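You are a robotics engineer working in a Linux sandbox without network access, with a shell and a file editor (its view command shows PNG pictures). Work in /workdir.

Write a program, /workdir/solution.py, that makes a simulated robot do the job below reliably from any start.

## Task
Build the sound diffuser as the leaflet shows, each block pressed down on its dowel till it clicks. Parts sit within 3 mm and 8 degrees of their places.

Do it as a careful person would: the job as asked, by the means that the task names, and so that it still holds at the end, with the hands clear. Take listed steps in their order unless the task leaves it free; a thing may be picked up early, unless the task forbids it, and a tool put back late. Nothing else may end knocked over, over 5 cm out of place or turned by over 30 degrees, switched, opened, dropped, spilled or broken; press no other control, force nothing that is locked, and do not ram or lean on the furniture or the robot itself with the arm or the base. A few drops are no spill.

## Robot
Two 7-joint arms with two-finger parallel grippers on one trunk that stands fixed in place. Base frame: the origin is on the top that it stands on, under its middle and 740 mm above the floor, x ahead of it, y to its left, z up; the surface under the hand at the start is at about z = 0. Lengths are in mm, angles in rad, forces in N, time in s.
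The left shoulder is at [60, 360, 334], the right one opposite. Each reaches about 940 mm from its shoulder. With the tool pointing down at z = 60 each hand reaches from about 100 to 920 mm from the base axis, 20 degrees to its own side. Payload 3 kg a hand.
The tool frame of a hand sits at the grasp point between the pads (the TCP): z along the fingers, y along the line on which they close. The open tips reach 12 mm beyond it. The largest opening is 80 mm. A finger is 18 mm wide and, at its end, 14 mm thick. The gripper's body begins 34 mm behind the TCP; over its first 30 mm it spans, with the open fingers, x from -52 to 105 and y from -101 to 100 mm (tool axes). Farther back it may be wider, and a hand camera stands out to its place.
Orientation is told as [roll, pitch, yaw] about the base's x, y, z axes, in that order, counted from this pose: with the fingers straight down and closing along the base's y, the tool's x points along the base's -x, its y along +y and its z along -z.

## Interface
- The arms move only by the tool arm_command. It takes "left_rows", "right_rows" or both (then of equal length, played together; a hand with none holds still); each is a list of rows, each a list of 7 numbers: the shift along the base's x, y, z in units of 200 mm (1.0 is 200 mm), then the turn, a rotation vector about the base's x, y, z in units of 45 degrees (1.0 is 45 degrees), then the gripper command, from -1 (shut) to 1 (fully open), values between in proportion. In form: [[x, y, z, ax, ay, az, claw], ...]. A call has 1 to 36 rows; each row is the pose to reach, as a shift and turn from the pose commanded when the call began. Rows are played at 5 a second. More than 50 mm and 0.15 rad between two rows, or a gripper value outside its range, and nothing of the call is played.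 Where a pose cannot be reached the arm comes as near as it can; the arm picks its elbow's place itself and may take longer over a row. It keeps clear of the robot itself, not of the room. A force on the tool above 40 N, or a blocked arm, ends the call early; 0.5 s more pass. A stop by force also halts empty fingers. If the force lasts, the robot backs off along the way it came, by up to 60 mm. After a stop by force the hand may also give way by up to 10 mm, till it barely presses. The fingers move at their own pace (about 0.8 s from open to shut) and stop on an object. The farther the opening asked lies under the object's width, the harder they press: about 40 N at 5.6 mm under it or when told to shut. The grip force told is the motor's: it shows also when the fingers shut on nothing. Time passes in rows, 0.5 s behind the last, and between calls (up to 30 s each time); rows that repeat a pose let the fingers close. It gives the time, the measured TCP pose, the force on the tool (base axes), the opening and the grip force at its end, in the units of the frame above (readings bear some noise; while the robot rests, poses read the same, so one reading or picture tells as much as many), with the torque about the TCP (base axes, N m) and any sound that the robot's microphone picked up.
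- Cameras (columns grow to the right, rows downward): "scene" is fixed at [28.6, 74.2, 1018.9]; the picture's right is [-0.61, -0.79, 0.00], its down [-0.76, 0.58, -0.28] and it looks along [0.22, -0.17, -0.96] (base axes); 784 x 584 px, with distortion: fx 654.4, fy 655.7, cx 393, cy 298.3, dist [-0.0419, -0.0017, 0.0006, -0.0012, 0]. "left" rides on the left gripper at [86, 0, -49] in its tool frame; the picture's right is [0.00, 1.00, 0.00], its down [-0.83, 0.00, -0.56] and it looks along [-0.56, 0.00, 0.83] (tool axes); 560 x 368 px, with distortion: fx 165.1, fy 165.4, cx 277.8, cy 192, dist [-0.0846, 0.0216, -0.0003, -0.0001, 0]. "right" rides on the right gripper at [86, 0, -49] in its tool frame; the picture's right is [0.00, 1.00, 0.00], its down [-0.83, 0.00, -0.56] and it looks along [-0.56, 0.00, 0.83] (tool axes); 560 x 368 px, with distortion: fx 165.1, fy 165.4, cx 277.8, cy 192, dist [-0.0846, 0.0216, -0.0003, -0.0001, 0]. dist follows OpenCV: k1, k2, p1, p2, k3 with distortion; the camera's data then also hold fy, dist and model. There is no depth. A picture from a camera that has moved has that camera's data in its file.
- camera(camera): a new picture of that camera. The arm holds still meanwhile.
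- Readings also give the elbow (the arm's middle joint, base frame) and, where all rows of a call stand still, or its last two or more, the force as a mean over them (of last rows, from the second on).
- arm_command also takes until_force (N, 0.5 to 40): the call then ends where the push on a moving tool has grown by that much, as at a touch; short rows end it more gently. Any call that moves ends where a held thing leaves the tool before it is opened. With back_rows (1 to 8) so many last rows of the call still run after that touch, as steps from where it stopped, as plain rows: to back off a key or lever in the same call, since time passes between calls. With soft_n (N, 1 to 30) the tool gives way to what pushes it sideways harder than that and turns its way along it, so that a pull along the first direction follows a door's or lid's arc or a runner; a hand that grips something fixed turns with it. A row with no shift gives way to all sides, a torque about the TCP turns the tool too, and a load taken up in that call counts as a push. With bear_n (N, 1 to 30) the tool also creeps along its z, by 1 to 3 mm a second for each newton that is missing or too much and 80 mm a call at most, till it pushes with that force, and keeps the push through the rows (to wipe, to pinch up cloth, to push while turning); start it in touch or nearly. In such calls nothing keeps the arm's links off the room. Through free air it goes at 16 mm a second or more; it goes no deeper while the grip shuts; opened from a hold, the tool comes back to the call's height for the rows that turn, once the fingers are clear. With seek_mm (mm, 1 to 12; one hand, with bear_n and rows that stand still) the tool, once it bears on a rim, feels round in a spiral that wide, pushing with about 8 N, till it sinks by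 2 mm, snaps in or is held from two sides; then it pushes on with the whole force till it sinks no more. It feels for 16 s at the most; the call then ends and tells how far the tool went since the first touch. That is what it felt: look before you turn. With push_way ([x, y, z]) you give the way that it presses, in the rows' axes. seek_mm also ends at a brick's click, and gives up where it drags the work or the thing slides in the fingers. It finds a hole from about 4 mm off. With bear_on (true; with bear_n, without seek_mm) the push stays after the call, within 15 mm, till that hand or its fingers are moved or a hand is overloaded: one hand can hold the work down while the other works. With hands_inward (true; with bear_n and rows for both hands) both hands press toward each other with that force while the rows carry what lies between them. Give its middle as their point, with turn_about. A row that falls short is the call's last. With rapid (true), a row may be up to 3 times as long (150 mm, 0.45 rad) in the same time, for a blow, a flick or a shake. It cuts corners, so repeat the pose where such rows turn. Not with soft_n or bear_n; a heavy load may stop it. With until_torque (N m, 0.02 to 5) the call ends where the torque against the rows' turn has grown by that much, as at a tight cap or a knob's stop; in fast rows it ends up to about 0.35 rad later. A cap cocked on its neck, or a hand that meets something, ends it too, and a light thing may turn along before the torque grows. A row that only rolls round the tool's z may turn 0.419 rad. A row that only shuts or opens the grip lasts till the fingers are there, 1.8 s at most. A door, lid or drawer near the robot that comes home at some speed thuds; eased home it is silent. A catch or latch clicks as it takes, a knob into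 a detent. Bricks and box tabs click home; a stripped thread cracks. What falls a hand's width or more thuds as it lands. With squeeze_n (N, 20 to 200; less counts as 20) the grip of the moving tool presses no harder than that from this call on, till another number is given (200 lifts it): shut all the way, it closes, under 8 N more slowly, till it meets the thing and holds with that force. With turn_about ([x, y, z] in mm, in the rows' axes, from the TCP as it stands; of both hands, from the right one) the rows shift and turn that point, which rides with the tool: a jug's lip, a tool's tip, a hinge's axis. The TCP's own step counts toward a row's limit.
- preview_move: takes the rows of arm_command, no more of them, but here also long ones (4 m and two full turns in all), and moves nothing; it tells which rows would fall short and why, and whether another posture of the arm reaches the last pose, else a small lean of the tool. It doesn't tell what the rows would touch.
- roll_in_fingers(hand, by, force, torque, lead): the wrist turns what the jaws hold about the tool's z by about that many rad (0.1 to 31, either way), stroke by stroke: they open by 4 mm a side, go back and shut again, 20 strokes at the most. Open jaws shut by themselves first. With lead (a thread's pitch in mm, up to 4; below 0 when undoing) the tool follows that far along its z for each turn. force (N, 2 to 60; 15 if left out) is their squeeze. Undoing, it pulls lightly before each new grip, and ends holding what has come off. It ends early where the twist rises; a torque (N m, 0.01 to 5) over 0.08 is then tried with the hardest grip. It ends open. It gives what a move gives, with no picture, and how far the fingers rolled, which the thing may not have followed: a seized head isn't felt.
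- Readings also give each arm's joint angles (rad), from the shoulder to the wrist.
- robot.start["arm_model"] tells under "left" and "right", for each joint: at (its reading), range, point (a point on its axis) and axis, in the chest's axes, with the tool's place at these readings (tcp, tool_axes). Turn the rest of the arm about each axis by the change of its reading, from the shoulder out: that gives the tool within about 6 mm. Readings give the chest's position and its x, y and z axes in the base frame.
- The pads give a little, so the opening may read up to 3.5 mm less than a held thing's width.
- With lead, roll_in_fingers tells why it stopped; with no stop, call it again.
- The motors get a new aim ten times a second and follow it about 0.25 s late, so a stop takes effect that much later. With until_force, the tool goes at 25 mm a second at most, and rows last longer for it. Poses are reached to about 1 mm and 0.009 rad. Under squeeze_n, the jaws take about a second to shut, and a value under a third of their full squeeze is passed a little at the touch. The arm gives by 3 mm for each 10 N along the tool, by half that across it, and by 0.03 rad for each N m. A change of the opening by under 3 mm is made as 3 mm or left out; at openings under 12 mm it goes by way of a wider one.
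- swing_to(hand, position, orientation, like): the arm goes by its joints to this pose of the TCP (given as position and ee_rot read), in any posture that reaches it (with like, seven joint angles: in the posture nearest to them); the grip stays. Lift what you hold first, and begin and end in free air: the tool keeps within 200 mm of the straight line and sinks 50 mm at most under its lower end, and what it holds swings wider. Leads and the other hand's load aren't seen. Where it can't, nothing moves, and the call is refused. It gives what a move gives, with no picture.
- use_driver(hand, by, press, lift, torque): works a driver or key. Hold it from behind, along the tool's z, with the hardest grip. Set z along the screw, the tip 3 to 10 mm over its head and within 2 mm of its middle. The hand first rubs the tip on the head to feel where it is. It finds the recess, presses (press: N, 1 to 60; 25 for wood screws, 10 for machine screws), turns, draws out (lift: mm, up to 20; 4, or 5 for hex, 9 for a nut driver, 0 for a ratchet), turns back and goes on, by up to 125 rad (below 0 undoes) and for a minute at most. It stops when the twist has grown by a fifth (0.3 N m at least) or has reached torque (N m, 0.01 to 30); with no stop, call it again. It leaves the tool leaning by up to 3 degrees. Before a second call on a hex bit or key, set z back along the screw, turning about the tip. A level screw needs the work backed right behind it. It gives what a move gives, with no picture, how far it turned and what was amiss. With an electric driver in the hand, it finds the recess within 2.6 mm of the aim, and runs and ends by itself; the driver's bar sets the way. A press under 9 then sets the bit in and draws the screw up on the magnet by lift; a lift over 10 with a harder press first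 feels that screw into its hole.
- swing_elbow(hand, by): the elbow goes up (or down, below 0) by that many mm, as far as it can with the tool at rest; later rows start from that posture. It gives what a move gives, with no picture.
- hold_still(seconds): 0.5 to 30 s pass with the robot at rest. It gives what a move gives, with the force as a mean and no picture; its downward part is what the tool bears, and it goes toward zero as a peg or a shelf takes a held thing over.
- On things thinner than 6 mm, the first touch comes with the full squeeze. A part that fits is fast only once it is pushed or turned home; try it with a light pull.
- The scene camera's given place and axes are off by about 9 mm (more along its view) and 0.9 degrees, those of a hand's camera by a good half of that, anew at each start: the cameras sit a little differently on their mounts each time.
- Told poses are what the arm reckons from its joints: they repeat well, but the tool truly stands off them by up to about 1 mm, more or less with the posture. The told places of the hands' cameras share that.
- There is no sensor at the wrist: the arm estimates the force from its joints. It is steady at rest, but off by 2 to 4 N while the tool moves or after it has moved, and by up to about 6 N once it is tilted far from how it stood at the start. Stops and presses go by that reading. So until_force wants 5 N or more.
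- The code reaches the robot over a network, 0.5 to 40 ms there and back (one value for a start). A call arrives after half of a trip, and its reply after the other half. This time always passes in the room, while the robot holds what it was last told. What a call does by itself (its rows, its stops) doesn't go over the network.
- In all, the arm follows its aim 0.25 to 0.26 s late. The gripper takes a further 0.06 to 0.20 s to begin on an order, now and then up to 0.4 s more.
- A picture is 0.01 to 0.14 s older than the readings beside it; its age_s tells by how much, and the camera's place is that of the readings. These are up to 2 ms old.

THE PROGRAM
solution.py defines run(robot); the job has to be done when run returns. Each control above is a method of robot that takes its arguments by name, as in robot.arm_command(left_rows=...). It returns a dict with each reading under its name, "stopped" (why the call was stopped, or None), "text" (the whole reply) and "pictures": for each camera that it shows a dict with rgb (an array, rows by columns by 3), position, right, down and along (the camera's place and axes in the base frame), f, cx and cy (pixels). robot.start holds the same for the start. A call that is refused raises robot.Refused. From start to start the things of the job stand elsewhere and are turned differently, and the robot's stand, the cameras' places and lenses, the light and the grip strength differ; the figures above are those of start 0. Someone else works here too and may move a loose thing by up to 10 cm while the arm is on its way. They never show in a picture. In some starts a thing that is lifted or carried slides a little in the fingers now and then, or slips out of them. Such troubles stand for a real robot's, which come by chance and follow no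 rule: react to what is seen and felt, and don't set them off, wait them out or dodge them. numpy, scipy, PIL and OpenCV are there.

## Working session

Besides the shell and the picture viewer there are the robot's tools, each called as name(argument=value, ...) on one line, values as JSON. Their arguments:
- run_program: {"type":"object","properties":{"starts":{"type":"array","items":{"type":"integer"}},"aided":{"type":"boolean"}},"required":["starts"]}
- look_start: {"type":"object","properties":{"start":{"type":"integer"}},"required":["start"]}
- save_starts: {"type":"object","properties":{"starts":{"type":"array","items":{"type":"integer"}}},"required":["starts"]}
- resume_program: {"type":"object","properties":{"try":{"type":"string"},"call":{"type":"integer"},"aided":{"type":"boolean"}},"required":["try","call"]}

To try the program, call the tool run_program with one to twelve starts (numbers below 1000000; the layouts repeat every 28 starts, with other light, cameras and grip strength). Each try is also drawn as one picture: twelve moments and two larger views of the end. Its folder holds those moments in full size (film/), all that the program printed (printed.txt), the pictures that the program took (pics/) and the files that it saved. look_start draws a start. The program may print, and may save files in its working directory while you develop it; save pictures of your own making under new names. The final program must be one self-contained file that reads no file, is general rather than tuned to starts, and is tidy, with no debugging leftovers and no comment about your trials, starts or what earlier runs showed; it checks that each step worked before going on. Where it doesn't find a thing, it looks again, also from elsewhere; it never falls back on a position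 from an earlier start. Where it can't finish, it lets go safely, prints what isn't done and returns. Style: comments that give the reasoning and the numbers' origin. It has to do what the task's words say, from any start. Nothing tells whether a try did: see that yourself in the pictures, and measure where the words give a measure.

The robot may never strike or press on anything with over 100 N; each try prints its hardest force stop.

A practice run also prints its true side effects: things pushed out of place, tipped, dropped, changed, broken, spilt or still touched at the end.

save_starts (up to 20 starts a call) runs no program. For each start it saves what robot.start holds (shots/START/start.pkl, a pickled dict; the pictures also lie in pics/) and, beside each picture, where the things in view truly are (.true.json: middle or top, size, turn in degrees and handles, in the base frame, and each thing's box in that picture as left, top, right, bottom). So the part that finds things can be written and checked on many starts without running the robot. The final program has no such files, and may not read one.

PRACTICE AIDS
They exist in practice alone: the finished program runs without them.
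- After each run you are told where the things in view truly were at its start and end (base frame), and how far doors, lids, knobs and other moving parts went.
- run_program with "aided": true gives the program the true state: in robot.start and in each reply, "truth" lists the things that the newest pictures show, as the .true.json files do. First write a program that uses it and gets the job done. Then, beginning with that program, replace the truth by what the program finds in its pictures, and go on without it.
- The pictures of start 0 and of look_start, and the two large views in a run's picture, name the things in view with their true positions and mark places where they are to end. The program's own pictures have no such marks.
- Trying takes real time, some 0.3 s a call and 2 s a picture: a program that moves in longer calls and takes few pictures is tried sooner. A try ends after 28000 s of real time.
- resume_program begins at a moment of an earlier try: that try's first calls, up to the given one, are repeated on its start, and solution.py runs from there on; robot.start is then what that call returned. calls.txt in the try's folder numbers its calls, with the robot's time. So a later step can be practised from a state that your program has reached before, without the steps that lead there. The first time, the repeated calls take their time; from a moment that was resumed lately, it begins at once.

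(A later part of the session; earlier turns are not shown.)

run_program(starts=[0], aided=true)

```text
start 0: the program ran to its end; ended at 18 s after 33 calls; force stops 0; side effects: none; picture: runs/003_start0/film.png
truly, at the start (base frame, mm): diffuser backboard middle [256.0, -71.0, 17.0], turned -92.0 degrees; pale wooden block middle [137.0, 233.0, 13.0], turned 128.0 degrees; pale wooden block middle [210.0, -250.0, 17.0], turned -87.0 degrees; pale wooden block middle [212.0, 146.0, 17.0], turned -82.0 degrees; pale wooden block middle [210.0, -325.0, 17.0], turned -88.0 degrees; honey wooden block middle [210.0, -400.0, 29.0], turned -89.0 degrees; honey wooden block middle [130.0, 98.0, 19.0], turned -147.0 degrees; honey wooden block middle [285.0, -250.0, 29.0], turned -86.0 degrees; honey wooden block middle [285.0, 270.0, 29.0], turned -92.0 degrees; honey wooden block middle [285.0, 195.0, 29.0], turned -92.0 degrees; red wooden block middle [285.0, -325.0, 42.0], turned -86.0 degrees; red wooden block middle [285.0, 120.0, 42.0], turned -93.0 degrees; red wooden block middle [285.0, -400.0, 42.0], turned -89.0 degrees; red wooden block middle [360.0, -250.0, 42.0], turned -88.0 degrees; dark wooden block middle [360.0, 270.0, 54.0], turned -94.0 degrees; dark wooden block middle [360.0, -325.0, 54.0], turned -87.0 degrees
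truly, at the end (base frame, mm): diffuser backboard middle [256.0, -71.0, 17.0], turned -92.0 degrees; pale wooden block middle [137.0, 233.0, 13.0], turned 128.0 degrees; pale wooden block middle [212.0, 146.0, 17.0], turned -82.0 degrees; honey wooden block middle [210.0, -400.0, 29.0], turned -89.0 degrees; honey wooden block middle [130.0, 98.0, 19.0], turned -147.0 degrees; honey wooden block middle [285.0, 270.0, 29.0], turned -92.0 degrees; honey wooden block middle [285.0, 195.0, 29.0], turned -92.0 degrees; red wooden block middle [285.0, 120.0, 42.0], turned -93.0 degrees; red wooden block middle [360.0, -250.0, 42.0], turned -88.0 degrees; dark wooden block middle [360.0, 270.0, 54.0], turned -94.0 degrees; dark wooden block middle [360.0, 195.0, 54.0], turned -90.0 degrees; dark wooden block middle [360.0, 120.0, 54.0], turned -93.0 degrees; teal tray middle [285.0, 195.0, 6.0], turned -90.0 degrees; red patch plug middle [293.0, 357.0, 11.0], turned -90.0 degrees; blue patch lead middle [415.0, 440.0, 7.0]; white patch lead middle [415.0, 506.0, 7.0]
9, 623.0]
right hand out of reach, approached as far as the arm can: row 3 (row 3: the arm would meet the other arm; short by 12.0 mm and 0.0 rad)
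right joints allow a turn about the tool's z of: [0.0, -1.047]
chest position: [0.2, 0.1, 334.0]
chest axes: [[1.0, 0.0, 0.0], [0.0, 1.0, 0.0], [0.0, 0.0, 1.0]] ['stopped', 'text', 'time', 'left_position', 'left_ee_rot', 'left_contact_force', 'left_ft_torque', 'left_gripper_width', 'left_grip_force', 'left_joint angles', 'left_elbow', 'right_position', 'right_ee_rot', 'right_contact_force', 'right_ft_torque', 'right_gripper_width', 'right_grip_force', 'right_joint angles', 'right_elbow', 'right hand out of reach, approached as far as the arm can', "right joints allow a turn about the tool's z of", 'chest position', 'chest axes', 'truth', 'pictures'] []
CAM 0.6153557300567627 taken ['stopped', 'text', 'taken', 'truth', 'pictures']
CAM 0.9274704456329346 taken ['stopped', 'text', 'taken', 'truth', 'pictures']
PREVIEW every row is in reach ['stopped', 'text', 'every row is in reach', 'truth', 'pictures']
GO right [130, 120, 100] 1.5707963267948966 wall 0.7188112735748291 time: 17.8
left_position: [419.7, 449.4, 329.7]
left_ee_rot: [0.0, 0.0, 0.0]
left_contact_force: [-1.2, 1.1, 1.5]
left_ft_torque: [-0.33, -0.31, -0.21]
left_gripper_width: 80.1
left_grip_force: 0.1
left_joint angles: [-0.049, -0.557, -0.182, 2.615, -0.108, 1.08, -0.152]
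left_elbow: [-39.0, 370.0, 645.0]
right_position: [130.1, 119.8, 99.3]
right_ee_rot: [0.005, -0.007, 1.573]
right_contact_force: [1.7, -0.3, 1.5]
right_ft_torque: [-0.05, 0.17, -0.11]
right_gripper_width: 80.1
right_grip_force: 0.1
right_joint angles: [0.946, 0.284, 0.442, 2.447, -0.267, 0.443, 0.042]
right_elbow: [125.1, -208.9, 616.0]
right joints allow a turn about the tool's z of: [2.269, -4.189]
chest position: [0.2, 0.1, 334.0]
chest axes: [[1.0, 0.0, 0.0], [0.0, 1.0, 0.0], [0.0, 0.0, 1.0]] ['stopped', 'text', 'time', 'left_position', 'left_ee_rot', 'left_contact_force', 'left_ft_torque', 'left_gripper_width', 'left_grip_force', 'left_joint angles', 'left_elbow', 'right_position', 'right_ee_rot', 'right_contact_force', 'right_ft_torque', 'right_gripper_width', 'right_grip_force', 'right_joint angles', 'right_elbow', "right joints allow a turn about the tool's z of", 'chest position', 'chest axes', 'truth', 'pictures'] []
CAM 0.5503542423248291 taken ['stopped', 'text', 'taken', 'truth', 'pictures']
CAM 0.9470763206481934 taken ['stopped', 'text', 'taken', 'truth', 'pictures']
```

```bash
cd /workdir; ls -R | grep -v '^000\|start.pkl\|^pics$\|^$\|shots' | head -80
```

```text
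.:
runs
solution.py
start0
tmp
./pics:
./runs:
003_start0
./runs/003_start0:
calls.txt
film
film.png
log.pkl
printed.txt
solution.py
./runs/003_start0/film:
00_0s.png
01_6s.png
02_6s.png
03_6s.png
04_13s.png
05_13s.png
06_15s.png
07_15s.png
08_17s.png
09_18s.png
10_18s.png
11_18s.png
./runs/003_start0/pics:
010_right.json
010_right.png
011_scene.json
011_scene.png
014_right.json
014_right.png
017_right.json
017_right.png
020_right.json
020_right.png
026_right.json
026_right.png
027_scene.json
027_scene.png
030_right.json
030_right.png
031_scene.json
031_scene.png
034_right.json
034_right.png
035_scene.json
035_scene.png
0
1
10
11
12
13
14
15
16
17
18
19
2
20
21
22
23
24
25
26
27
3
4
5
6
7
8
9
./start0:
```

```bash
cd /workdir; cat runs/003_start0/calls.txt | head -12; grep -v "^left_\|^chest\|grip\|torque" runs/003_start0/printed.txt | cut -c1-260 | head -90
cat > tmp/sheet.py <<'E'
import cv2,sys,numpy as np
def sheet(files,out,cols=2,scale=1.4,gamma=1.0):
    ims=[]
    for f in files:
        im=cv2.imread(f) if isinstance(f,str) else f
        im=cv2.resize(im,None,fx=scale,fy=scale,interpolation=cv2.INTER_CUBIC)
        if gamma!=1: im=(255*(im/255.)**gamma).astype(np.uint8)
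        if isinstance(f,str): cv2.putText(im,f.split('/')[-1][:-4],(5,im.shape[0]-8),0,0.6,(0,255,0),1)
        ims.append(im)
    h=max(i.shape[0] for i in ims); w=max(i.shape[1] for i in ims)
    ims=[cv2.copyMakeBorder(i,0,h-i.shape[0],0,w-i.shape[1],0) for i in ims]
    while len(ims)%cols: ims.append(np.zeros_like(ims[0]))
    cv2.imwrite(out,np.vstack([np.hstack(ims[i:i+cols]) for i in range(0,len(ims),cols)]))
if __name__=='__main__':
    sheet(sys.argv[3:],'/workdir/tmp/a.png',int(sys.argv[1]),float(sys.argv[2]))
E
python3 tmp/sheet.py 2 1.4 runs/003_start0/pics/0{10,14,17,20,26,30}_right.png
```

```text
1 0.1 s preview_move
2 1.5 s arm_command
3 1.6 s preview_move
4 3.3 s arm_command
5 3.3 s preview_move
6 4.4 s arm_command
7 4.5 s preview_move
8 6.0 s arm_command
9 6.0 s camera
10 6.0 s camera
11 6.1 s preview_move
12 7.2 s arm_command
['Refused', 'start']
[{'name': 'diffuser backboard', 'centre': [256.0, -71.0, 17.0], 'size': [220.0, 195.0, 33.0], 'yaw': -92.0, 'tilt': 0, 'foot_top_z': [0.0, 33.0]}, {'name': 'pale wooden block', 'centre': [137.0, 233.0, 13.0], 'size': [38.0, 38.0, 25.0], 'yaw': 128.0, 'tilt': 0
PREVIEW every row is in reach ['stopped', 'text', 'every row is in reach', 'truth', 'pictures']
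GO left [600, 300, 350] 0 wall 0.7622959613800049 time: 1.5
right_position: [473.1, -295.6, 262.5]
right_ee_rot: [0.0, 0.002, 0.0]
right_contact_force: [0.5, 1.2, 0.7]
right_joint angles: [0.08, -0.297, 0.075, 2.585, 0.028, 0.853, 0.133]
right_elbow: [46.0, -354.9, 659.9]
left joints allow a turn about the tool's z of: [3.665, -1.92]
PREVIEW every row is in reach ['stopped', 'text', 'every row is in reach', 'truth', 'pictures']
GO left [420, 450, 330] 0 wall 0.8213245868682861 time: 3.3
right_position: [473.1, -296.0, 262.5]
right_ee_rot: [0.0, 0.002, 0.0]
right_contact_force: [1.3, 0.1, 3.4]
right_joint angles: [0.08, -0.297, 0.073, 2.585, 0.028, 0.853, 0.133]
right_elbow: [46.0, -354.9, 659.9]
left joints allow a turn about the tool's z of: [4.363, -3.316]
PREVIEW every row is in reach ['stopped', 'text', 'every row is in reach', 'truth', 'pictures']
GO right [400, -250, 300] 0 wall 0.5839359760284424 time: 4.4
right_position: [399.9, -249.3, 299.7]
right_ee_rot: [-0.002, -0.002, 0.0]
right_contact_force: [1.2, -1.1, 0.5]
right_joint angles: [0.162, -0.567, 0.152, 2.704, 0.093, 1.0, 0.239]
right_elbow: [-42.0, -364.0, 644.1]
right joints allow a turn about the tool's z of: [2.443, -4.887]
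PREVIEW every row is in reach ['stopped', 'text', 'every row is in reach', 'truth', 'pictures']
GO right [300, -70, 250] 0 wall 0.8237974643707275 time: 6.0
right_position: [299.5, -71.1, 250.4]
right_ee_rot: [-0.005, 0.0, -0.004]
right_contact_force: [1.5, 0.0, 0.1]
right_joint angles: [0.389, -0.464, 0.508, 2.717, 0.286, 0.86, 0.665]
right_elbow: [-26.1, -352.1, 648.9]
right joints allow a turn about the tool's z of: [1.92, -5.236]
CAM 1.1506307125091553 taken ['stopped', 'text', 'taken', 'truth', 'pictures']
CAM 0.9793684482574463 taken ['stopped', 'text', 'taken', 'truth', 'pictures']
PREVIEW every row is in reach ['stopped', 'text', 'every row is in reach', 'truth', 'pictures']
GO right [300, -70, 130] 0 wall 0.6436047554016113 time: 7.2
right_position: [300.4, -69.3, 130.2]
right_ee_rot: [0.002, 0.0, 0.0]
right_contact_force: [-0.2, 0.7, 2.9]
right_joint angles: [0.29, -0.091, 0.62, 2.8, 0.134, 0.417, 0.784]
right_elbow: [83.0, -303.0, 655.0]
right joints allow a turn about the tool's z of: [1.92, -4.363]
CAM 0.5527198314666748 taken ['stopped', 'text', 'taken', 'truth', 'pictures']
PREVIEW every row is in reach ['stopped', 'text', 'every row is in reach', 'truth', 'pictures']
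GO right [280, -70, 200] 0 wall 0.7152807712554932 time: 8.6
right_position: [279.6, -69.8, 199.2]
right_ee_rot: [0.002, 0.497, 0.003]
right_contact_force: [-0.1, 0.5, 0.9]
right_joint angles: [0.314, -0.141, 0.459, 2.566, 0.443, 1.124, 0.476]
right_elbow: [75.7, -316.1, 657.1]
right joints allow a turn about the tool's z of: [1.571, -4.014]
CAM 0.5569453239440918 taken ['stopped', 'text', 'taken', 'truth', 'pictures']
PREVIEW every row is in reach ['stopped', 'text', 'every row is in reach', 'truth', 'pictures']
GO right [380, -70, 200] 0 wall 0.9189343452453613 time: 10.4
right_position: [380.4, -69.9, 200.6]
right_ee_rot: [0.003, -0.288, -0.002]
right_contact_force: [-0.9, -0.5, 1.3]
right_joint angles: [0.103, -0.236, 0.693, 2.742, -0.145, 0.38, 0.927]
right_elbow: [43.1, -309.0, 656.0]
right joints allow a turn about the tool's z of: [1.92, -4.887]
CAM 0.6428332328796387 taken ['stopped', 'text', 'taken', 'truth', 'pictures']
PREVIEW every row is in reach ['stopped', 'text', 'every row is in reach', 'truth', 'pictures']
GO right [300, -70, 250] 1.5707963267948966 wall 1.50921630859375 time: 13.4
right_position: [299.6, -70.7, 249.7]
right_ee_rot: [0.0, -0.008, 1.581]
right_contact_force: [0.7, 0.5, 1.5]
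right_joint angles: [0.702, -0.421, 0.183, 2.73, 0.11, 0.822, -0.785]
right_elbow: [8.9, -384.1, 656.1]
right joints allow a turn about the tool's z of: [3.491, -3.665]
PREVIEW every row is in reach ['stopped', 'text', 'every row is in reach', 'truth', 'pictures']
GO right [250, 200, 250] 1.5707963267948966 wall 1.4080371856689453 time: 15.3
right_position: [250.2, 200.2, 250.3]
right_ee_rot: [0.002, 0.007, 1.566]
right_contact_force: [-1.1, -1.0, 2.0]
right_joint angles: [0.838, 0.241, 0.428, 1.998, -0.124, 0.934, -0.237]
right_elbow: [134.2, -227.0, 622.9]
right joints allow a turn about the tool's z of: [2.269, -3.84]
CAM 0.8885259628295898 taken ['stopped', 'text', 'taken', 'truth', 'pictures']
CAM 0.9689090251922607 taken ['stopped', 'text', 'taken', 'truth', 'pictures']
PREVIEW right hand would fall short: row 3 (row 3: the arm would meet the other arm; short by 12.0 mm and 0.0 rad; no clear posture reaches the last pose from here; it does with the tool turned by [0.192, 0.192, 0.0] rad about the base axes) ['stopped', 'text'
GO right [130, 200, 200] 1.5707963267948966 wall 0.8063263893127441 time: 16.6
right_position: [141.3, 200.0, 205.0]
right_ee_rot: [-0.004, -0.003, 1.564]
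right_contact_force: [0.8, 0.4, 1.5]
right_joint angles: [0.949, 0.241, 0.489, 2.143, -0.164, 0.787, -0.023]
right_elbow: [113.9, -218.9, 623.0]
right hand out of reach, approached as far as the arm can: row 3 (row 3: the arm would meet the other arm; short by 12.0 mm and 0.0 rad)
right joints allow a turn about the tool's z of: [0.0, -1.047]
```

View /workdir/tmp/a.png

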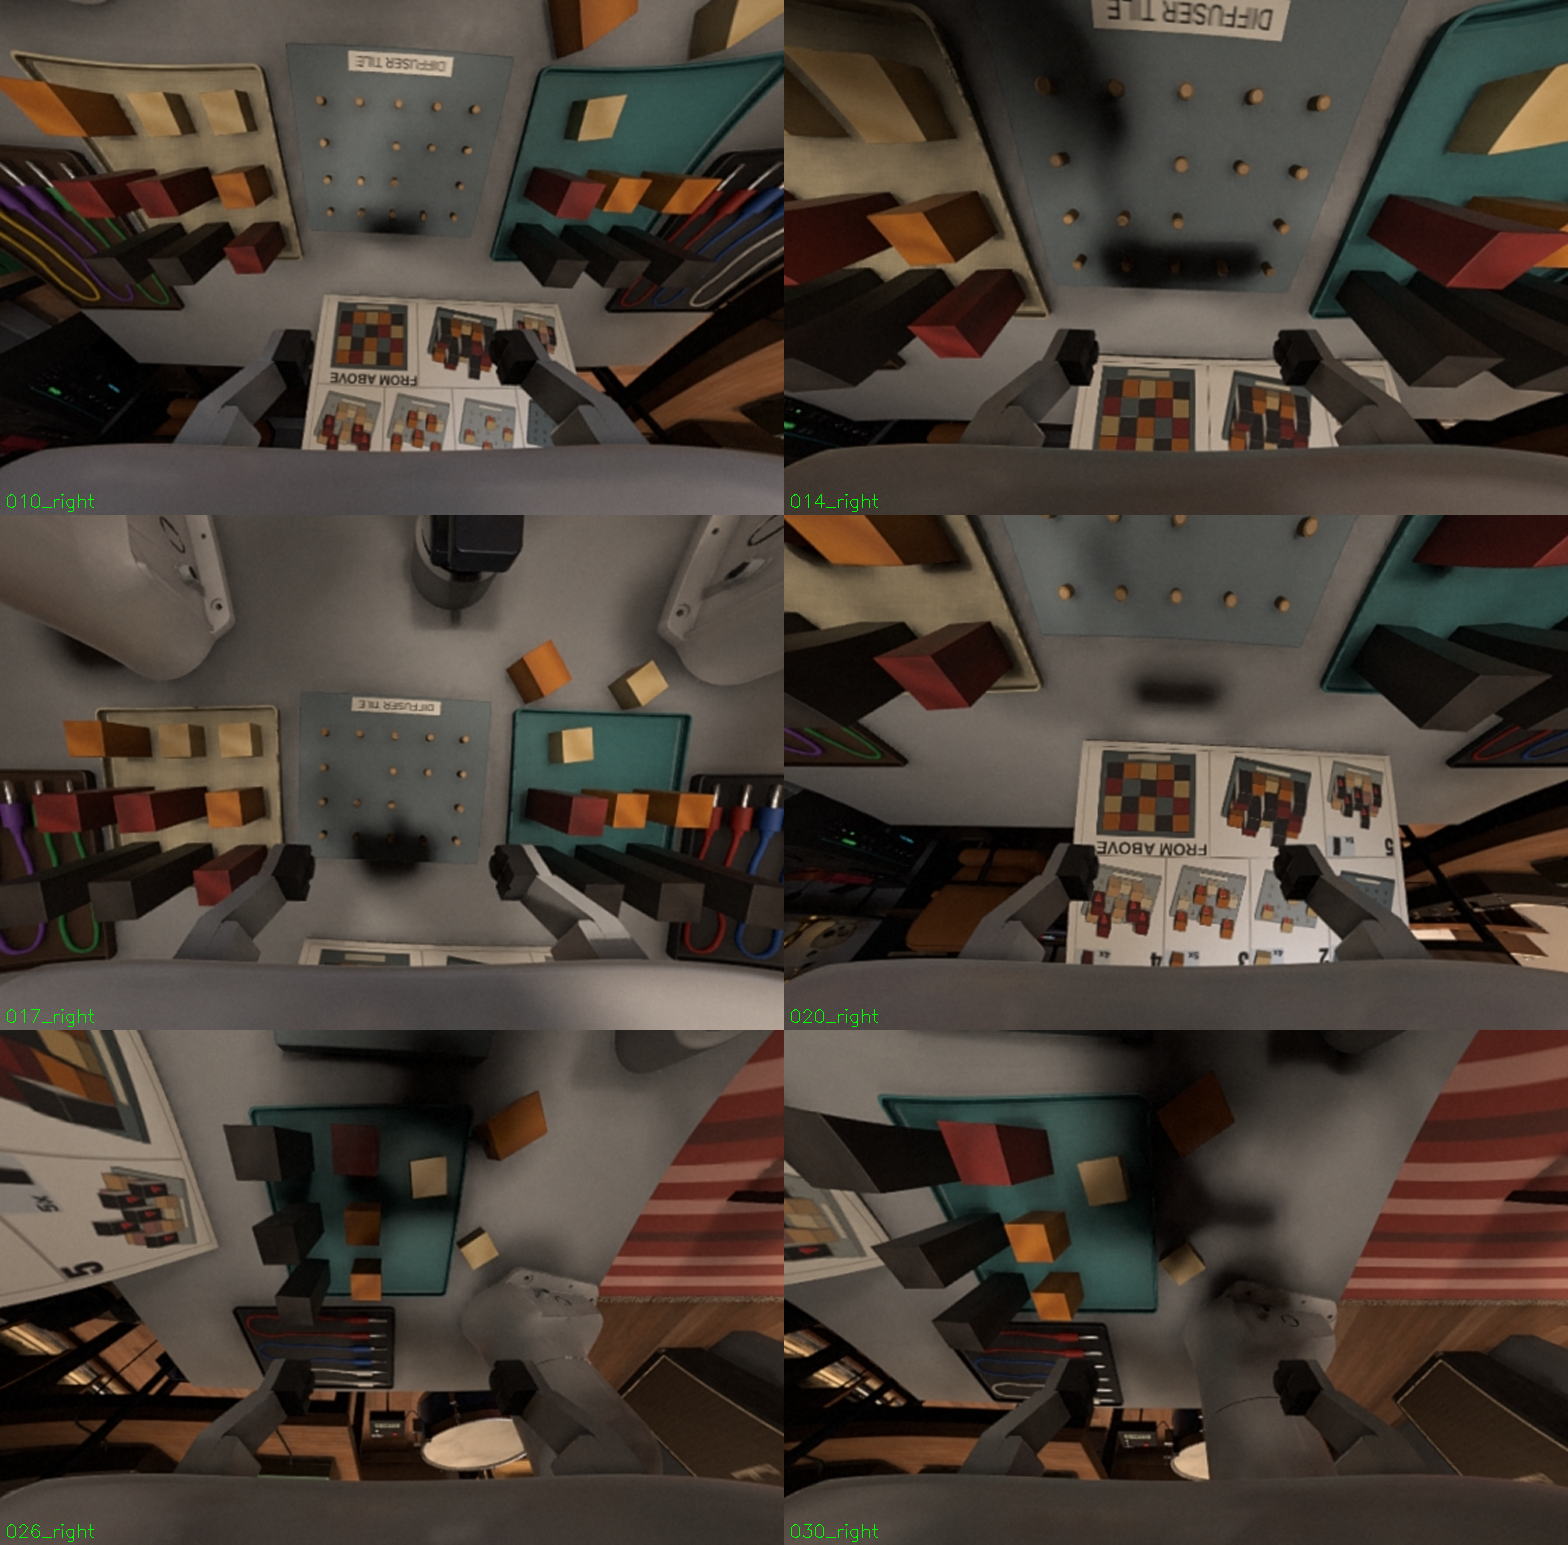

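View /workdir/runs/003_start0/film.png

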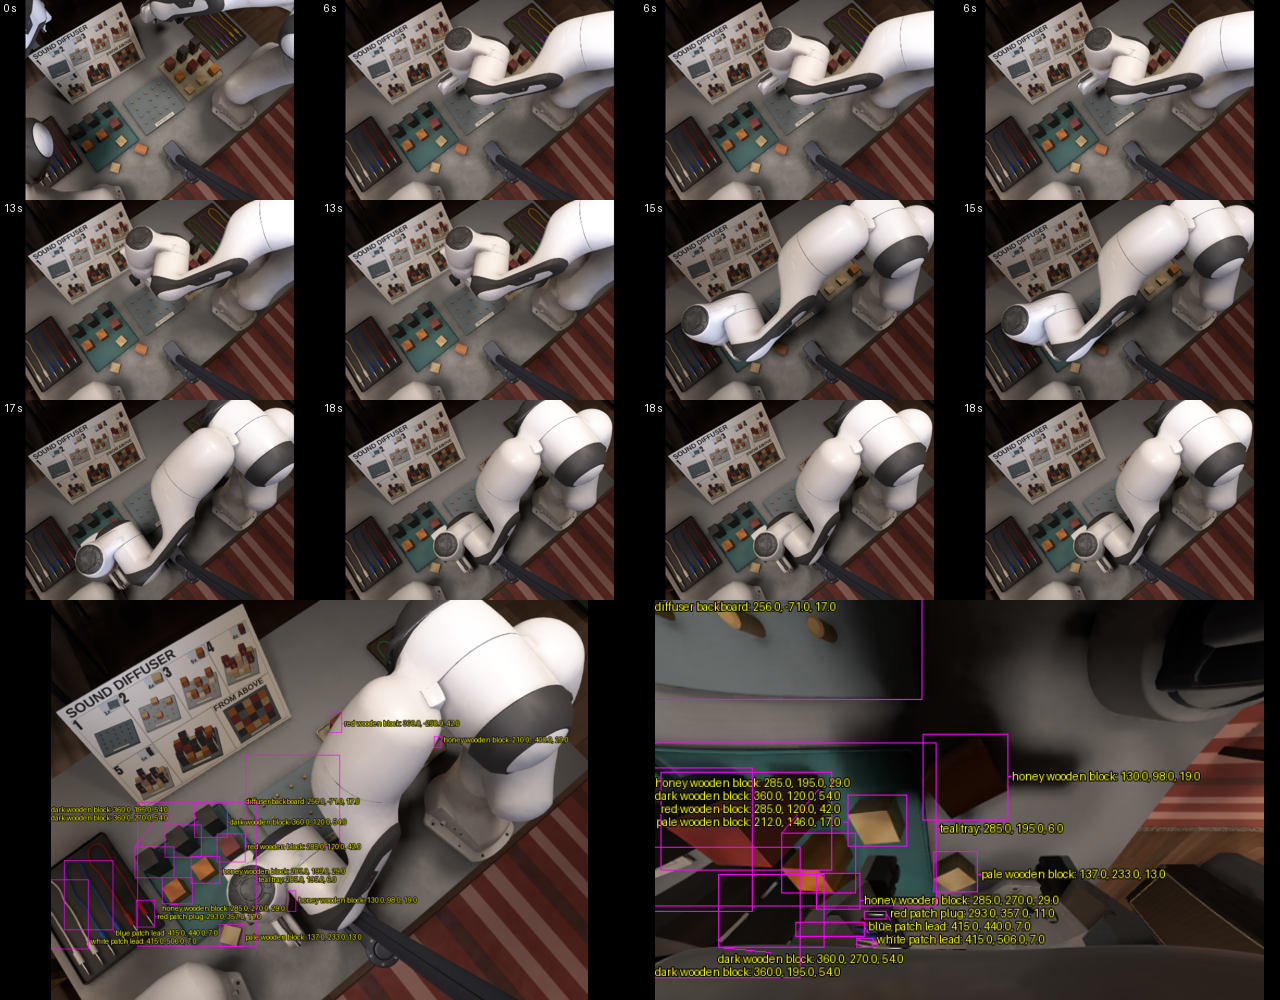

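```bash
cd /workdir; cat > tmp/geo.py <<'E'
import pickle,numpy as np,cv2
from scipy.optimize import least_squares
from scipy.spatial.transform import Rotation as Rot
log=pickle.load(open('runs/003_start0/log.pkl','rb'))
P=[(r['pictures'][c],s) for c,r,s in log if c=='right']
def proj(p,X,d=np.zeros(6)):
    R=np.array([p['right'],p['down'],p['along']])
    c=(X-p['position'])@R.T
    c=Rot.from_rotvec(d[3:]).apply(c-d[:3])
    return cv2.projectPoints(c,np.zeros(3),np.zeros(3),np.array([[p['f'],0,p['cx']],[0,p['fy'],p['cy']],[0,0,1]]),p['dist'])[0][:,0]
for p,s in P[:1]: print({k:v for k,v in p.items() if k!='rgb'})
def rect(p,z,x0,x1,y0,y1,k=3):
    xs=np.arange(x1,x0,-1/k); ys=np.arange(y1,y0,-1/k)
    Y,X=np.meshgrid(ys,xs)
    uv=proj(p,np.c_[X.ravel(),Y.ravel(),np.full(X.size,z)]).reshape(*X.shape,2).astype(np.float32)
    return cv2.remap(p['rgb'][:,:,::-1],uv[...,0],uv[...,1],cv2.INTER_CUBIC)
a=np.hstack([rect(P[i][0],18,140,370,-200,60) for i in (0,1)])
cv2.imwrite('tmp/a.png',(255*(a/255.)**0.6).astype(np.uint8))
E
python3 tmp/geo.py
```

```text
{'position': array([212.7, -70.3, 297.8]), 'right': array([ 0.0021,  1.    , -0.0065]), 'down': array([0.8264, 0.0019, 0.5631]), 'along': array([ 0.5631, -0.0066, -0.8264]), 'f': 165.1, 'cx': 277.8, 'cy': 192.0, 'fy': 165.4, 'dist': array([-0.0846,  0.0216, -0.0003, -0.0001,  0.    ]), 'model': 'radial', 'age_s': 0.032}
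```

View /workdir/tmp/a.png

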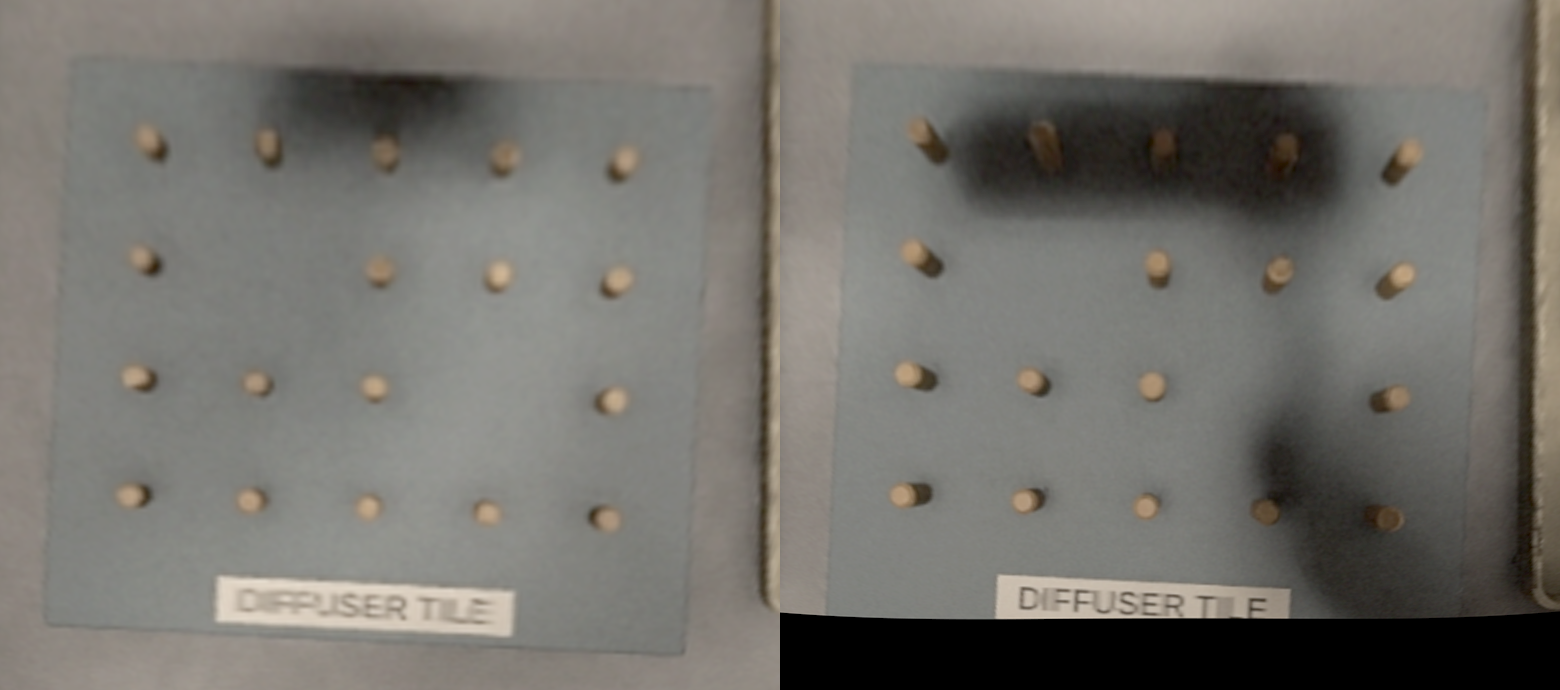

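```bash
cd /workdir; cat >> tmp/geo.py <<'E'
# hand-picked points in the rectified views (z=18 plane), mapped back to pixels
def back(i,u,v):
    return proj(P[i][0],np.array([[370-v/3,60-u/3,18.]]))[0]
top0={(0,0):(148,139),(0,1):(268,141),(0,2):(386,147),(0,3):(506,154),(0,4):(626,158),(1,0):(142,256),(1,2):(380,269),(1,3):(500,273),(1,4):(619,278),(2,0):(135,377),(2,1):(256,383),(2,2):(374,388),(2,4):(614,400),(3,0):(130,496),(3,1):(249,501),(3,2):(369,508),(3,3):(487,514),(3,4):(608,520)}
top1={(0,0):(920,129),(0,4):(1411,151),(1,0):(914,252),(1,2):(1158,262),(1,3):(1280,268),(1,4):(1402,275),(2,0):(908,374),(2,1):(1030,380),(2,2):(1152,386),(2,4):(1396,398),(3,0):(903,495),(3,1):(1025,501),(3,2):(1147,507),(3,3):(1267,513),(3,4):(1389,518)}
obs=[(0,k,back(0,*v)) for k,v in top0.items()]+[(1,k,back(1,v[0]-780,v[1])) for k,v in top1.items()]
cor=[(0,(1,1),back(0,73,57)),(0,(1,-1),back(0,711,88)),(0,(-1,1),back(0,46,623)),(0,(-1,-1),back(0,684,655)),(1,(1,1),back(1,855-780,63)),(1,(1,-1),back(1,1485-780,93))]
lab=[(0,(1,1),back(0,217,576)),(0,(1,-1),back(0,515,591)),(0,(-1,1),back(0,216,621)),(0,(-1,-1),back(0,513,636))]
def res(x):
    d=x[:6]; yaw,pitch,off,th,lx,lw,lh=x[6:]
    R=Rot.from_euler('z',yaw); c=np.array([256,-71,0.])
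    r=[]
    for i,(a,b),uv in obs: r+=list(proj(P[i][0],(c+R.apply([off+(1.5-a)*pitch,(2-b)*pitch,33]))[None],d)[0]-uv)
    for i,(a,b),uv in cor: r+=list(proj(P[i][0],(c+R.apply([a*97.5,b*110,th]))[None],d)[0]-uv)
    for i,(a,b),uv in lab: r+=list(proj(P[i][0],(c+R.apply([lx+a*lh/2,b*lw/2,th]))[None],d)[0]-uv)
    return np.array(r+list(d[:3]*0.01))
s=least_squares(res,np.r_[np.zeros(6),-0.035,40,7,18,-80,100,16]); print(s.x.round(3),np.std(s.fun))
E
python3 tmp/geo.py
```

```text
{'position': array([212.7, -70.3, 297.8]), 'right': array([ 0.0021,  1.    , -0.0065]), 'down': array([0.8264, 0.0019, 0.5631]), 'along': array([ 0.5631, -0.0066, -0.8264]), 'f': 165.1, 'cx': 277.8, 'cy': 192.0, 'fy': 165.4, 'dist': array([-0.0846,  0.0216, -0.0003, -0.0001,  0.    ]), 'model': 'radial', 'age_s': 0.032}
[ 1.5224e+01  1.2622e+01 -1.9540e+00 -1.1000e-02  3.4800e-01 -5.3200e-01
 -6.8500e-01  3.8965e+01  7.2630e+00  1.7307e+01 -8.6022e+01  1.0282e+02
  1.5557e+01] 0.19092177736946875
```

```bash
cd /workdir; cat > tmp/base.py <<'E'
import numpy as np, time, pickle
from scipy.spatial.transform import Rotation as Rot
STD=('time','position','ee_rot','contact_force','ft_torque','gripper_width','grip_force','joint angles','elbow','chest','joints allow')
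class X:
    def __init__(s,robot):
        s.robot=robot; s.r=robot.start; s.claw={'left':1,'right':1}; s.log=[]
    def pose(s,h):
        return np.array(s.r[h+'_position']), Rot.from_euler('xyz',s.r[h+'_ee_rot'])
    def rows(s,h,p,R,step=45):
        p0,R0=s.pose(h); d=np.array(p)-p0; w=(R*R0.inv()).as_rotvec()
        n=int(max(1,np.ceil(np.linalg.norm(d)/step),np.ceil(np.linalg.norm(w)/0.14)))
        return [list(d*k/n/200)+list(w*k/n/(np.pi/4))+[s.claw[h]] for k in range(1,n+1)]
    def show(s,h,tag):
        r=s.r
        extra=[l for l in r['text'].split('\n') if not any(k in l.split(':')[0] for k in STD)]
        print(tag,r['time'],r[h+'_position'],r[h+'_ee_rot'],'F',r[h+'_contact_force'],'w',r[h+'_gripper_width'],r[h+'_grip_force'],r['stopped'] or '',extra or '')
    def cmd(s,h,rr,tag='',**k):
        s.r=s.robot.arm_command(**{h+'_rows':rr},**k); s.show(h,tag); return s.r
    def go(s,h,p,yaw=0,pitch=0,roll=0,step=45,**k):
        R=Rot.from_euler('z',yaw)*Rot.from_euler('xy',[roll,pitch])
        return s.cmd(h,s.rows(h,p,R,step),'go %s'%np.round(p,1),**k)
    def shift(s,h,d,n=1,hold=0,**k):
        rr=[list(np.array(d)*i/n/200)+[0,0,0,s.claw[h]] for i in range(1,n+1)]
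        return s.cmd(h,rr+[rr[-1]]*hold,'shift %s %s'%(d,k),**k)
    def grip(s,h,c,**k):
        s.claw[h]=c; return s.cmd(h,[[0]*6+[c]],'grip',**k)
    def cam(s,c):
        r=s.robot.camera(camera=c); s.log.append((c,r,s.r)); return r
    def save(s): pickle.dump(s.log,open('log.pkl','wb'))
def cell(a,b,c=(256,-71),yaw=np.radians(-2)):
    return np.r_[c,0]+Rot.from_euler('z',yaw).apply([7+(1.5-a)*39,(2-b)*39,0])
E
cat tmp/base.py > solution.py; cat >> solution.py <<'E'
def run(robot):
    x=X(robot); h='right'
    x.go('left',[600,300,350]); x.go('left',[420,500,330])
    x.go(h,[400,-250,300]); x.go(h,[300,-70,250])
    y=np.radians(8)
    x.go(h,[212,146,160],y); x.cam(h)
    for d in ([0.3,0,0],[0.3,0,0],[0.3,0,0],[-0.5,0,0],[0,0.5,0],[0,0.5,0],[0,-0.3,0],[0,0,0],[0,0,0]): x.shift(h,d)
    x.go(h,[212,146,60],y); x.cam(h)
    x.go(h,[212,146,26],y,until_force=10); x.cam(h)
    x.grip(h,-1); x.cam(h)
    x.go(h,[212,146,130],y); x.cam(h)
    y=np.radians(-2)
    c=cell(2,0)
    x.go(h,c+[0,0,130],y); x.cam(h)
    x.go(h,c+[0,0,65],y); x.go(h,c+[0,0,65],y); x.cam(h)
    x.go(h,c+[0,0,30],y,step=3,until_force=8); x.cam(h)
    for i in range(5): x.shift(h,[0,0,-2],hold=2)
    x.cam(h)
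    x.shift(h,[0,0,6],n=2,hold=2)
    x.grip(h,0.4); x.go(h,c+[0,0,130],y); print([t for t in x.cam(h)['truth'] if 'pale' in t['name'] or 'back' in t['name']])
    # second: honey (285,195) with offset
    x.grip(h,1)
    x.go(h,[285,195,160],y); x.cam(h)
    x.go(h,[285,195,160],y+np.pi/2);
    x.grip(h,0.5)
    x.go(h,[285,195,100],y+np.pi/2); x.cam(h)
    x.save()
E
```

```text
(no output)
```

run_program(starts=[0], aided=true)

```text
start 0: the program ran to its end; ended at 43 s after 47 calls; force stops 1, the hardest at 40 N; side effects: none; picture: runs/004_start0/film.png
truly, at the start (base frame, mm): diffuser backboard middle [256.0, -71.0, 17.0], turned -92.0 degrees; pale wooden block middle [137.0, 233.0, 13.0], turned 128.0 degrees; pale wooden block middle [210.0, -250.0, 17.0], turned -87.0 degrees; pale wooden block middle [212.0, 146.0, 17.0], turned -82.0 degrees; pale wooden block middle [210.0, -325.0, 17.0], turned -88.0 degrees; honey wooden block middle [210.0, -400.0, 29.0], turned -89.0 degrees; honey wooden block middle [130.0, 98.0, 19.0], turned -147.0 degrees; honey wooden block middle [285.0, -250.0, 29.0], turned -86.0 degrees; honey wooden block middle [285.0, 270.0, 29.0], turned -92.0 degrees; honey wooden block middle [285.0, 195.0, 29.0], turned -92.0 degrees; red wooden block middle [285.0, -325.0, 42.0], turned -86.0 degrees; red wooden block middle [285.0, 120.0, 42.0], turned -93.0 degrees; red wooden block middle [285.0, -400.0, 42.0], turned -89.0 degrees; red wooden block middle [360.0, -250.0, 42.0], turned -88.0 degrees; dark wooden block middle [360.0, 270.0, 54.0], turned -94.0 degrees; dark wooden block middle [360.0, -325.0, 54.0], turned -87.0 degrees
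truly, at the end (base frame, mm): diffuser backboard middle [256.0, -70.0, 17.0], turned -92.0 degrees; pale wooden block middle [137.0, 233.0, 13.0], turned 128.0 degrees; pale wooden block middle [210.0, -250.0, 17.0], turned -87.0 degrees; pale wooden block middle [217.0, 212.0, 17.0], turned -84.0 degrees; pale wooden block middle [210.0, -325.0, 17.0], turned -88.0 degrees; honey wooden block middle [210.0, -400.0, 29.0], turned -89.0 degrees; honey wooden block middle [130.0, 98.0, 19.0], turned -147.0 degrees; honey wooden block middle [285.0, -250.0, 29.0], turned -86.0 degrees; honey wooden block middle [285.0, 270.0, 29.0], turned -92.0 degrees; honey wooden block middle [285.0, 195.0, 29.0], turned -92.0 degrees; red wooden block middle [285.0, -325.0, 42.0], turned -86.0 degrees; red wooden block middle [285.0, 120.0, 42.0], turned -93.0 degrees; red wooden block middle [285.0, -400.0, 42.0], turned -89.0 degrees; red wooden block middle [360.0, -250.0, 42.0], turned -88.0 degrees; dark wooden block middle [360.0, 270.0, 54.0], turned -94.0 degrees; dark wooden block middle [360.0, -325.0, 54.0], turned -87.0 degrees
.031] F [-1.5, -5.6, 20.8] w 0.0 0.0  ['left_mean force: [-0.75, 0.51, 0.21]', 'right_mean force: [-1.17, -5.5, 20.92]', 'stops so far: 1, the hardest at 40 N']
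shift [0, 0, -2] {} 31.7 [246.3, 7.0, 44.9] [-0.002, 0.003, -0.031] F [-2.2, -7.2, 27.2] w 0.0 0.0  ['left_mean force: [-0.75, 0.51, 0.22]', 'right_mean force: [-2.23, -7.12, 27.35]', 'stops so far: 1, the hardest at 40 N']
shift [0, 0, 6] {} 33.1 [246.4, 7.1, 44.9] [-0.002, 0.005, -0.031] F [0.6, -1.9, 8.1] w 0.0 0.0  ['left_mean force: [-0.73, 0.49, 0.22]', 'right_mean force: [0.75, -1.81, 8.08]', 'stops so far: 1, the hardest at 40 N']
grip 34.8 [246.4, 6.9, 44.9] [-0.002, 0.007, -0.033] F [0.5, 0.2, -0.5] w 55.9 0.0  ['left_mean force: [-0.74, 0.52, 0.21]', 'right_mean force: [0.55, 0.22, -0.3]', 'stops so far: 1, the hardest at 40 N']
go [246.2   7.4 130. ] 35.7 [245.6, 7.5, 127.7] [0.003, 0.003, -0.033] F [0.6, -0.4, -0.1] w 55.9 0.2  ['stops so far: 1, the hardest at 40 N']
[{'name': 'diffuser backboard', 'centre': [256.0, -70.0, 17.0], 'size': [220.0, 195.0, 33.0], 'yaw': -92.0, 'tilt': 0, 'foot_top_z': [0.0, 33.0]}, {'name': 'pale wooden block', 'centre': [137.0, 233.0, 13.0], 'size': [38.0, 38.0, 25.0], 'yaw': 128.0, 'tilt': 0, 'foot_top_z': [0.0, 25.0]}, {'name': 'pale wooden block', 'centre': [210.0, -250.0, 17.0], 'size': [38.0, 38.0, 25.0], 'yaw': -87.0, 'tilt': 0, 'foot_top_z': [4.0, 29.0]}, {'name': 'pale wooden block', 'centre': [217.0, 212.0, 17.0], 'size': [38.0, 38.0, 25.0], 'yaw': -84.0, 'tilt': 0, 'foot_top_z': [4.0, 29.0]}, {'name': 'pale wooden block', 'centre': [210.0, -325.0, 17.0], 'size': [38.0, 38.0, 25.0], 'yaw': -88.0, 'tilt': 0, 'foot_top_z': [4.0, 29.0]}]
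grip 36.7 [245.6, 7.7, 127.8] [0.003, 0.003, -0.033] F [0.4, -0.9, 0.6] w 79.9 0.0  ['left_mean force: [-0.71, 1.64, -1.99]', 'right_mean force: [0.62, -0.68, 0.47]', 'stops so far: 1, the hardest at 40 N']
go [285 195 160] 38.2 [285.1, 195.0, 159.9] [-0.009, 0.002, -0.037] F [0.7, -1.3, 1.3] w 79.9 0.1  ['stops so far: 1, the hardest at 40 N']
go [285 195 160] 41.3 [285.3, 194.9, 160.4] [0.007, -0.003, 1.537] F [1.1, 0.7, 1.0] w 79.9 0.0  ['stops so far: 1, the hardest at 40 N']
grip 42.2 [285.0, 194.9, 160.1] [0.007, -0.004, 1.54] F [0.3, -0.6, 0.9] w 59.8 0.0  ['left_mean force: [-1.9, 0.81, -1.67]', 'right_mean force: [0.38, -0.56, 0.9]', 'stops so far: 1, the hardest at 40 N']
go [285 195 100] 43.1 [285.8, 195.3, 100.5] [0.0, 0.002, 1.531] F [0.8, 0.0, 2.5] w 59.8 0.1  ['stops so far: 1, the hardest at 40 N']
```

```bash
cd /workdir; d=$(ls -d runs/* | tail -1); cat $d/printed.txt | cut -c1-400; ls $d/pics/*.png
```

```text
go [600 300 350] 1.5 [599.8, 300.5, 350.1] [-0.002, -0.002, 0.0] F [-2.9, -0.1, 0.3] w 80.1 0.1  
go [420 500 330] 4.0 [420.9, 499.4, 330.3] [0.0, 0.0, 0.0] F [-2.0, 0.5, -1.7] w 80.1 0.0  
go [ 400 -250  300] 5.1 [399.7, -249.4, 300.5] [-0.002, -0.004, 0.0] F [0.8, 0.2, 1.0] w 80.1 0.0  
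go [300 -70 250] 6.6 [299.9, -70.4, 250.0] [-0.005, 0.0, -0.002] F [0.8, -0.1, 1.3] w 80.1 0.1  
go [212 146 160] 8.4 [211.9, 145.5, 159.0] [0.003, 0.005, 0.138] F [-0.4, -1.5, 1.5] w 80.1 0.1  
shift [0.3, 0, 0] {} 9.1 [212.7, 146.3, 159.2] [0.009, 0.004, 0.138] F [0.0, 0.0, 0.4] w 80.1 0.1  
shift [0.3, 0, 0] {} 9.8 [212.8, 146.2, 159.2] [0.009, 0.004, 0.138] F [0.0, -0.2, 0.3] w 80.1 0.1  
shift [0.3, 0, 0] {} 10.6 [212.8, 146.2, 159.2] [0.007, 0.004, 0.138] F [0.0, -0.1, 0.3] w 80.1 0.1  
shift [-0.5, 0, 0] {} 11.3 [212.8, 146.2, 159.2] [0.009, 0.004, 0.138] F [-0.1, 0.0, 0.3] w 80.1 0.1  
shift [0, 0.5, 0] {} 12.0 [212.8, 146.2, 159.2] [0.009, 0.004, 0.138] F [-0.1, -0.2, 0.3] w 80.1 0.1  
shift [0, 0.5, 0] {} 12.8 [212.8, 146.2, 159.2] [0.009, 0.004, 0.138] F [0.1, -0.2, 0.4] w 80.1 0.0  
shift [0, -0.3, 0] {} 13.5 [212.8, 146.2, 159.2] [0.007, 0.004, 0.138] F [0.0, 0.0, 0.6] w 80.1 0.0  
shift [0, 0, 0] {} 14.2 [212.7, 146.2, 159.2] [0.007, 0.004, 0.138] F [-0.1, -0.1, 0.4] w 80.1 0.1  ['left_mean force: [-0.76, 2.56, 0.05]', 'right_mean force: [-0.03, -0.08, 0.35]']
shift [0, 0, 0] {} 14.9 [212.8, 146.2, 159.2] [0.009, 0.004, 0.138] F [0.1, -0.1, 0.3] w 80.1 0.0  ['left_mean force: [-0.76, 2.58, 0.05]', 'right_mean force: [-0.02, -0.07, 0.34]']
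go [212 146  60] 16.1 [212.1, 146.3, 60.1] [-0.001, 0.002, 0.138] F [1.6, 0.9, 1.6] w 80.1 0.1  
go [212 146  26] 17.9 [212.0, 147.3, 40.7] [0.002, 0.0, 0.148] F [-0.4, -0.6, 0.6] w 80.1 0.0 stopped in row 1 (right hand): the force on the tool changed by as much as was asked; the commanded pose now lies on the row's line, as far along as the tool got ["stopped in row 1 (right hand): the force on the tool changed by as much as was asked; the commanded pose now lies on the row's line, as far al
grip 19.3 [211.8, 146.8, 40.1] [0.002, 0.0, 0.147] F [2.4, 0.4, 0.5] w 0.0 30.7  ['left_mean force: [-1.62, 2.42, -0.45]', 'right_mean force: [1.2, 0.19, 0.46]']
go [212 146 130] 20.2 [212.3, 144.7, 130.3] [-0.004, -0.007, 0.138] F [-0.3, 1.6, 0.0] w 0.0 31.0  
go [246.2   7.4 130. ] 21.8 [246.4, 7.7, 130.4] [0.0, 0.009, -0.033] F [0.3, 0.9, 1.1] w 0.0 31.0  
go [246.2   7.4  65. ] 22.7 [245.9, 8.5, 64.7] [0.0, -0.005, -0.04] F [1.2, 0.8, -0.1] w 0.0 30.3  
go [246.2   7.4  65. ] 23.4 [245.9, 6.8, 65.5] [0.002, -0.005, -0.032] F [1.3, 2.0, 1.4] w 0.0 31.1  
go [246.2   7.4  30. ] 25.8 [246.3, 6.9, 45.0] [-0.002, 0.007, -0.031] F [-0.3, -1.4, 0.3] w 0.0 31.0 stopped in row 9 (right hand): the force on the tool changed by as much as was asked; the commanded pose now lies on the row's line, as far along as the tool got ["stopped in row 9 (right hand): the force on the tool changed by as much as was asked; the commanded pose now lies on the row's line, a
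shift [0, 0, -2] {} 27.2 [246.3, 6.9, 45.0] [-0.002, 0.007, -0.033] F [1.1, -0.4, 0.7] w 0.0 0.1 stopped in row 3 (right hand): the force on the tool passed its limit at 40 N (the readings are from after the stop); the commanded pose is now the measured one ['left_mean force: [-1.04, 0.72, -0.06]', 'right_mean force: [-0.91, -2.25, 7.42]', 'stops so far: 1, the hardest at 40 N', 'stopped in row 3 
shift [0, 0, -2] {} 28.3 [246.4, 7.0, 44.9] [-0.002, 0.005, -0.031] F [0.9, -1.8, 7.9] w 0.0 0.0  ['left_mean force: [-0.72, 0.5, 0.21]', 'right_mean force: [0.8, -1.75, 7.94]', 'stops so far: 1, the hardest at 40 N']
shift [0, 0, -2] {} 29.5 [246.4, 7.0, 44.9] [-0.002, 0.005, -0.031] F [-0.2, -3.6, 14.4] w 0.0 0.0  ['left_mean force: [-0.74, 0.51, 0.21]', 'right_mean force: [-0.2, -3.75, 14.52]', 'stops so far: 1, the hardest at 40 N']
shift [0, 0, -2] {} 30.6 [246.3, 7.0, 44.9] [-0.002, 0.003, -0.031] F [-1.5, -5.6, 20.8] w 0.0 0.0  ['left_mean force: [-0.75, 0.51, 0.21]', 'right_mean force: [-1.17, -5.5, 20.92]', 'stops so far: 1, the hardest at 40 N']
shift [0, 0, -2] {} 31.7 [246.3, 7.0, 44.9] [-0.002, 0.003, -0.031] F [-2.2, -7.2, 27.2] w 0.0 0.0  ['left_mean force: [-0.75, 0.51, 0.22]', 'right_mean force: [-2.23, -7.12, 27.35]', 'stops so far: 1, the hardest at 40 N']
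shift [0, 0, 6] {} 33.1 [246.4, 7.1, 44.9] [-0.002, 0.005, -0.031] F [0.6, -1.9, 8.1] w 0.0 0.0  ['left_mean force: [-0.73, 0.49, 0.22]', 'right_mean force: [0.75, -1.81, 8.08]', 'stops so far: 1, the hardest at 40 N']
grip 34.8 [246.4, 6.9, 44.9] [-0.002, 0.007, -0.033] F [0.5, 0.2, -0.5] w 55.9 0.0  ['left_mean force: [-0.74, 0.52, 0.21]', 'right_mean force: [0.55, 0.22, -0.3]', 'stops so far: 1, the hardest at 40 N']
go [246.2   7.4 130. ] 35.7 [245.6, 7.5, 127.7] [0.003, 0.003, -0.033] F [0.6, -0.4, -0.1] w 55.9 0.2  ['stops so far: 1, the hardest at 40 N']
[{'name': 'diffuser backboard', 'centre': [256.0, -70.0, 17.0], 'size': [220.0, 195.0, 33.0], 'yaw': -92.0, 'tilt': 0, 'foot_top_z': [0.0, 33.0]}, {'name': 'pale wooden block', 'centre': [137.0, 233.0, 13.0], 'size': [38.0, 38.0, 25.0], 'yaw': 128.0, 'tilt': 0, 'foot_top_z': [0.0, 25.0]}, {'name': 'pale wooden block', 'centre': [210.0, -250.0, 17.0], 'size': [38.0, 38.0, 25.0], 'yaw': -87.0, 'tilt
grip 36.7 [245.6, 7.7, 127.8] [0.003, 0.003, -0.033] F [0.4, -0.9, 0.6] w 79.9 0.0  ['left_mean force: [-0.71, 1.64, -1.99]', 'right_mean force: [0.62, -0.68, 0.47]', 'stops so far: 1, the hardest at 40 N']
go [285 195 160] 38.2 [285.1, 195.0, 159.9] [-0.009, 0.002, -0.037] F [0.7, -1.3, 1.3] w 79.9 0.1  ['stops so far: 1, the hardest at 40 N']
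go [285 195 160] 41.3 [285.3, 194.9, 160.4] [0.007, -0.003, 1.537] F [1.1, 0.7, 1.0] w 79.9 0.0  ['stops so far: 1, the hardest at 40 N']
grip 42.2 [285.0, 194.9, 160.1] [0.007, -0.004, 1.54] F [0.3, -0.6, 0.9] w 59.8 0.0  ['left_mean force: [-1.9, 0.81, -1.67]', 'right_mean force: [0.38, -0.56, 0.9]', 'stops so far: 1, the hardest at 40 N']
go [285 195 100] 43.1 [285.8, 195.3, 100.5] [0.0, 0.002, 1.531] F [0.8, 0.0, 2.5] w 59.8 0.1  ['stops so far: 1, the hardest at 40 N']
runs/004_start0/pics/000_left.png
runs/004_start0/pics/000_right.png
runs/004_start0/pics/000_scene.png
runs/004_start0/pics/007_right.png
runs/004_start0/pics/020_right.png
runs/004_start0/pics/022_right.png
runs/004_start0/pics/024_right.png
runs/004_start0/pics/026_right.png
runs/004_start0/pics/029_right.png
runs/004_start0/pics/032_right.png
runs/004_start0/pics/034_right.png
runs/004_start0/pics/041_right.png
runs/004_start0/pics/046_right.png
runs/004_start0/pics/050_right.png
runs/004_start0/pics/054_right.png
```

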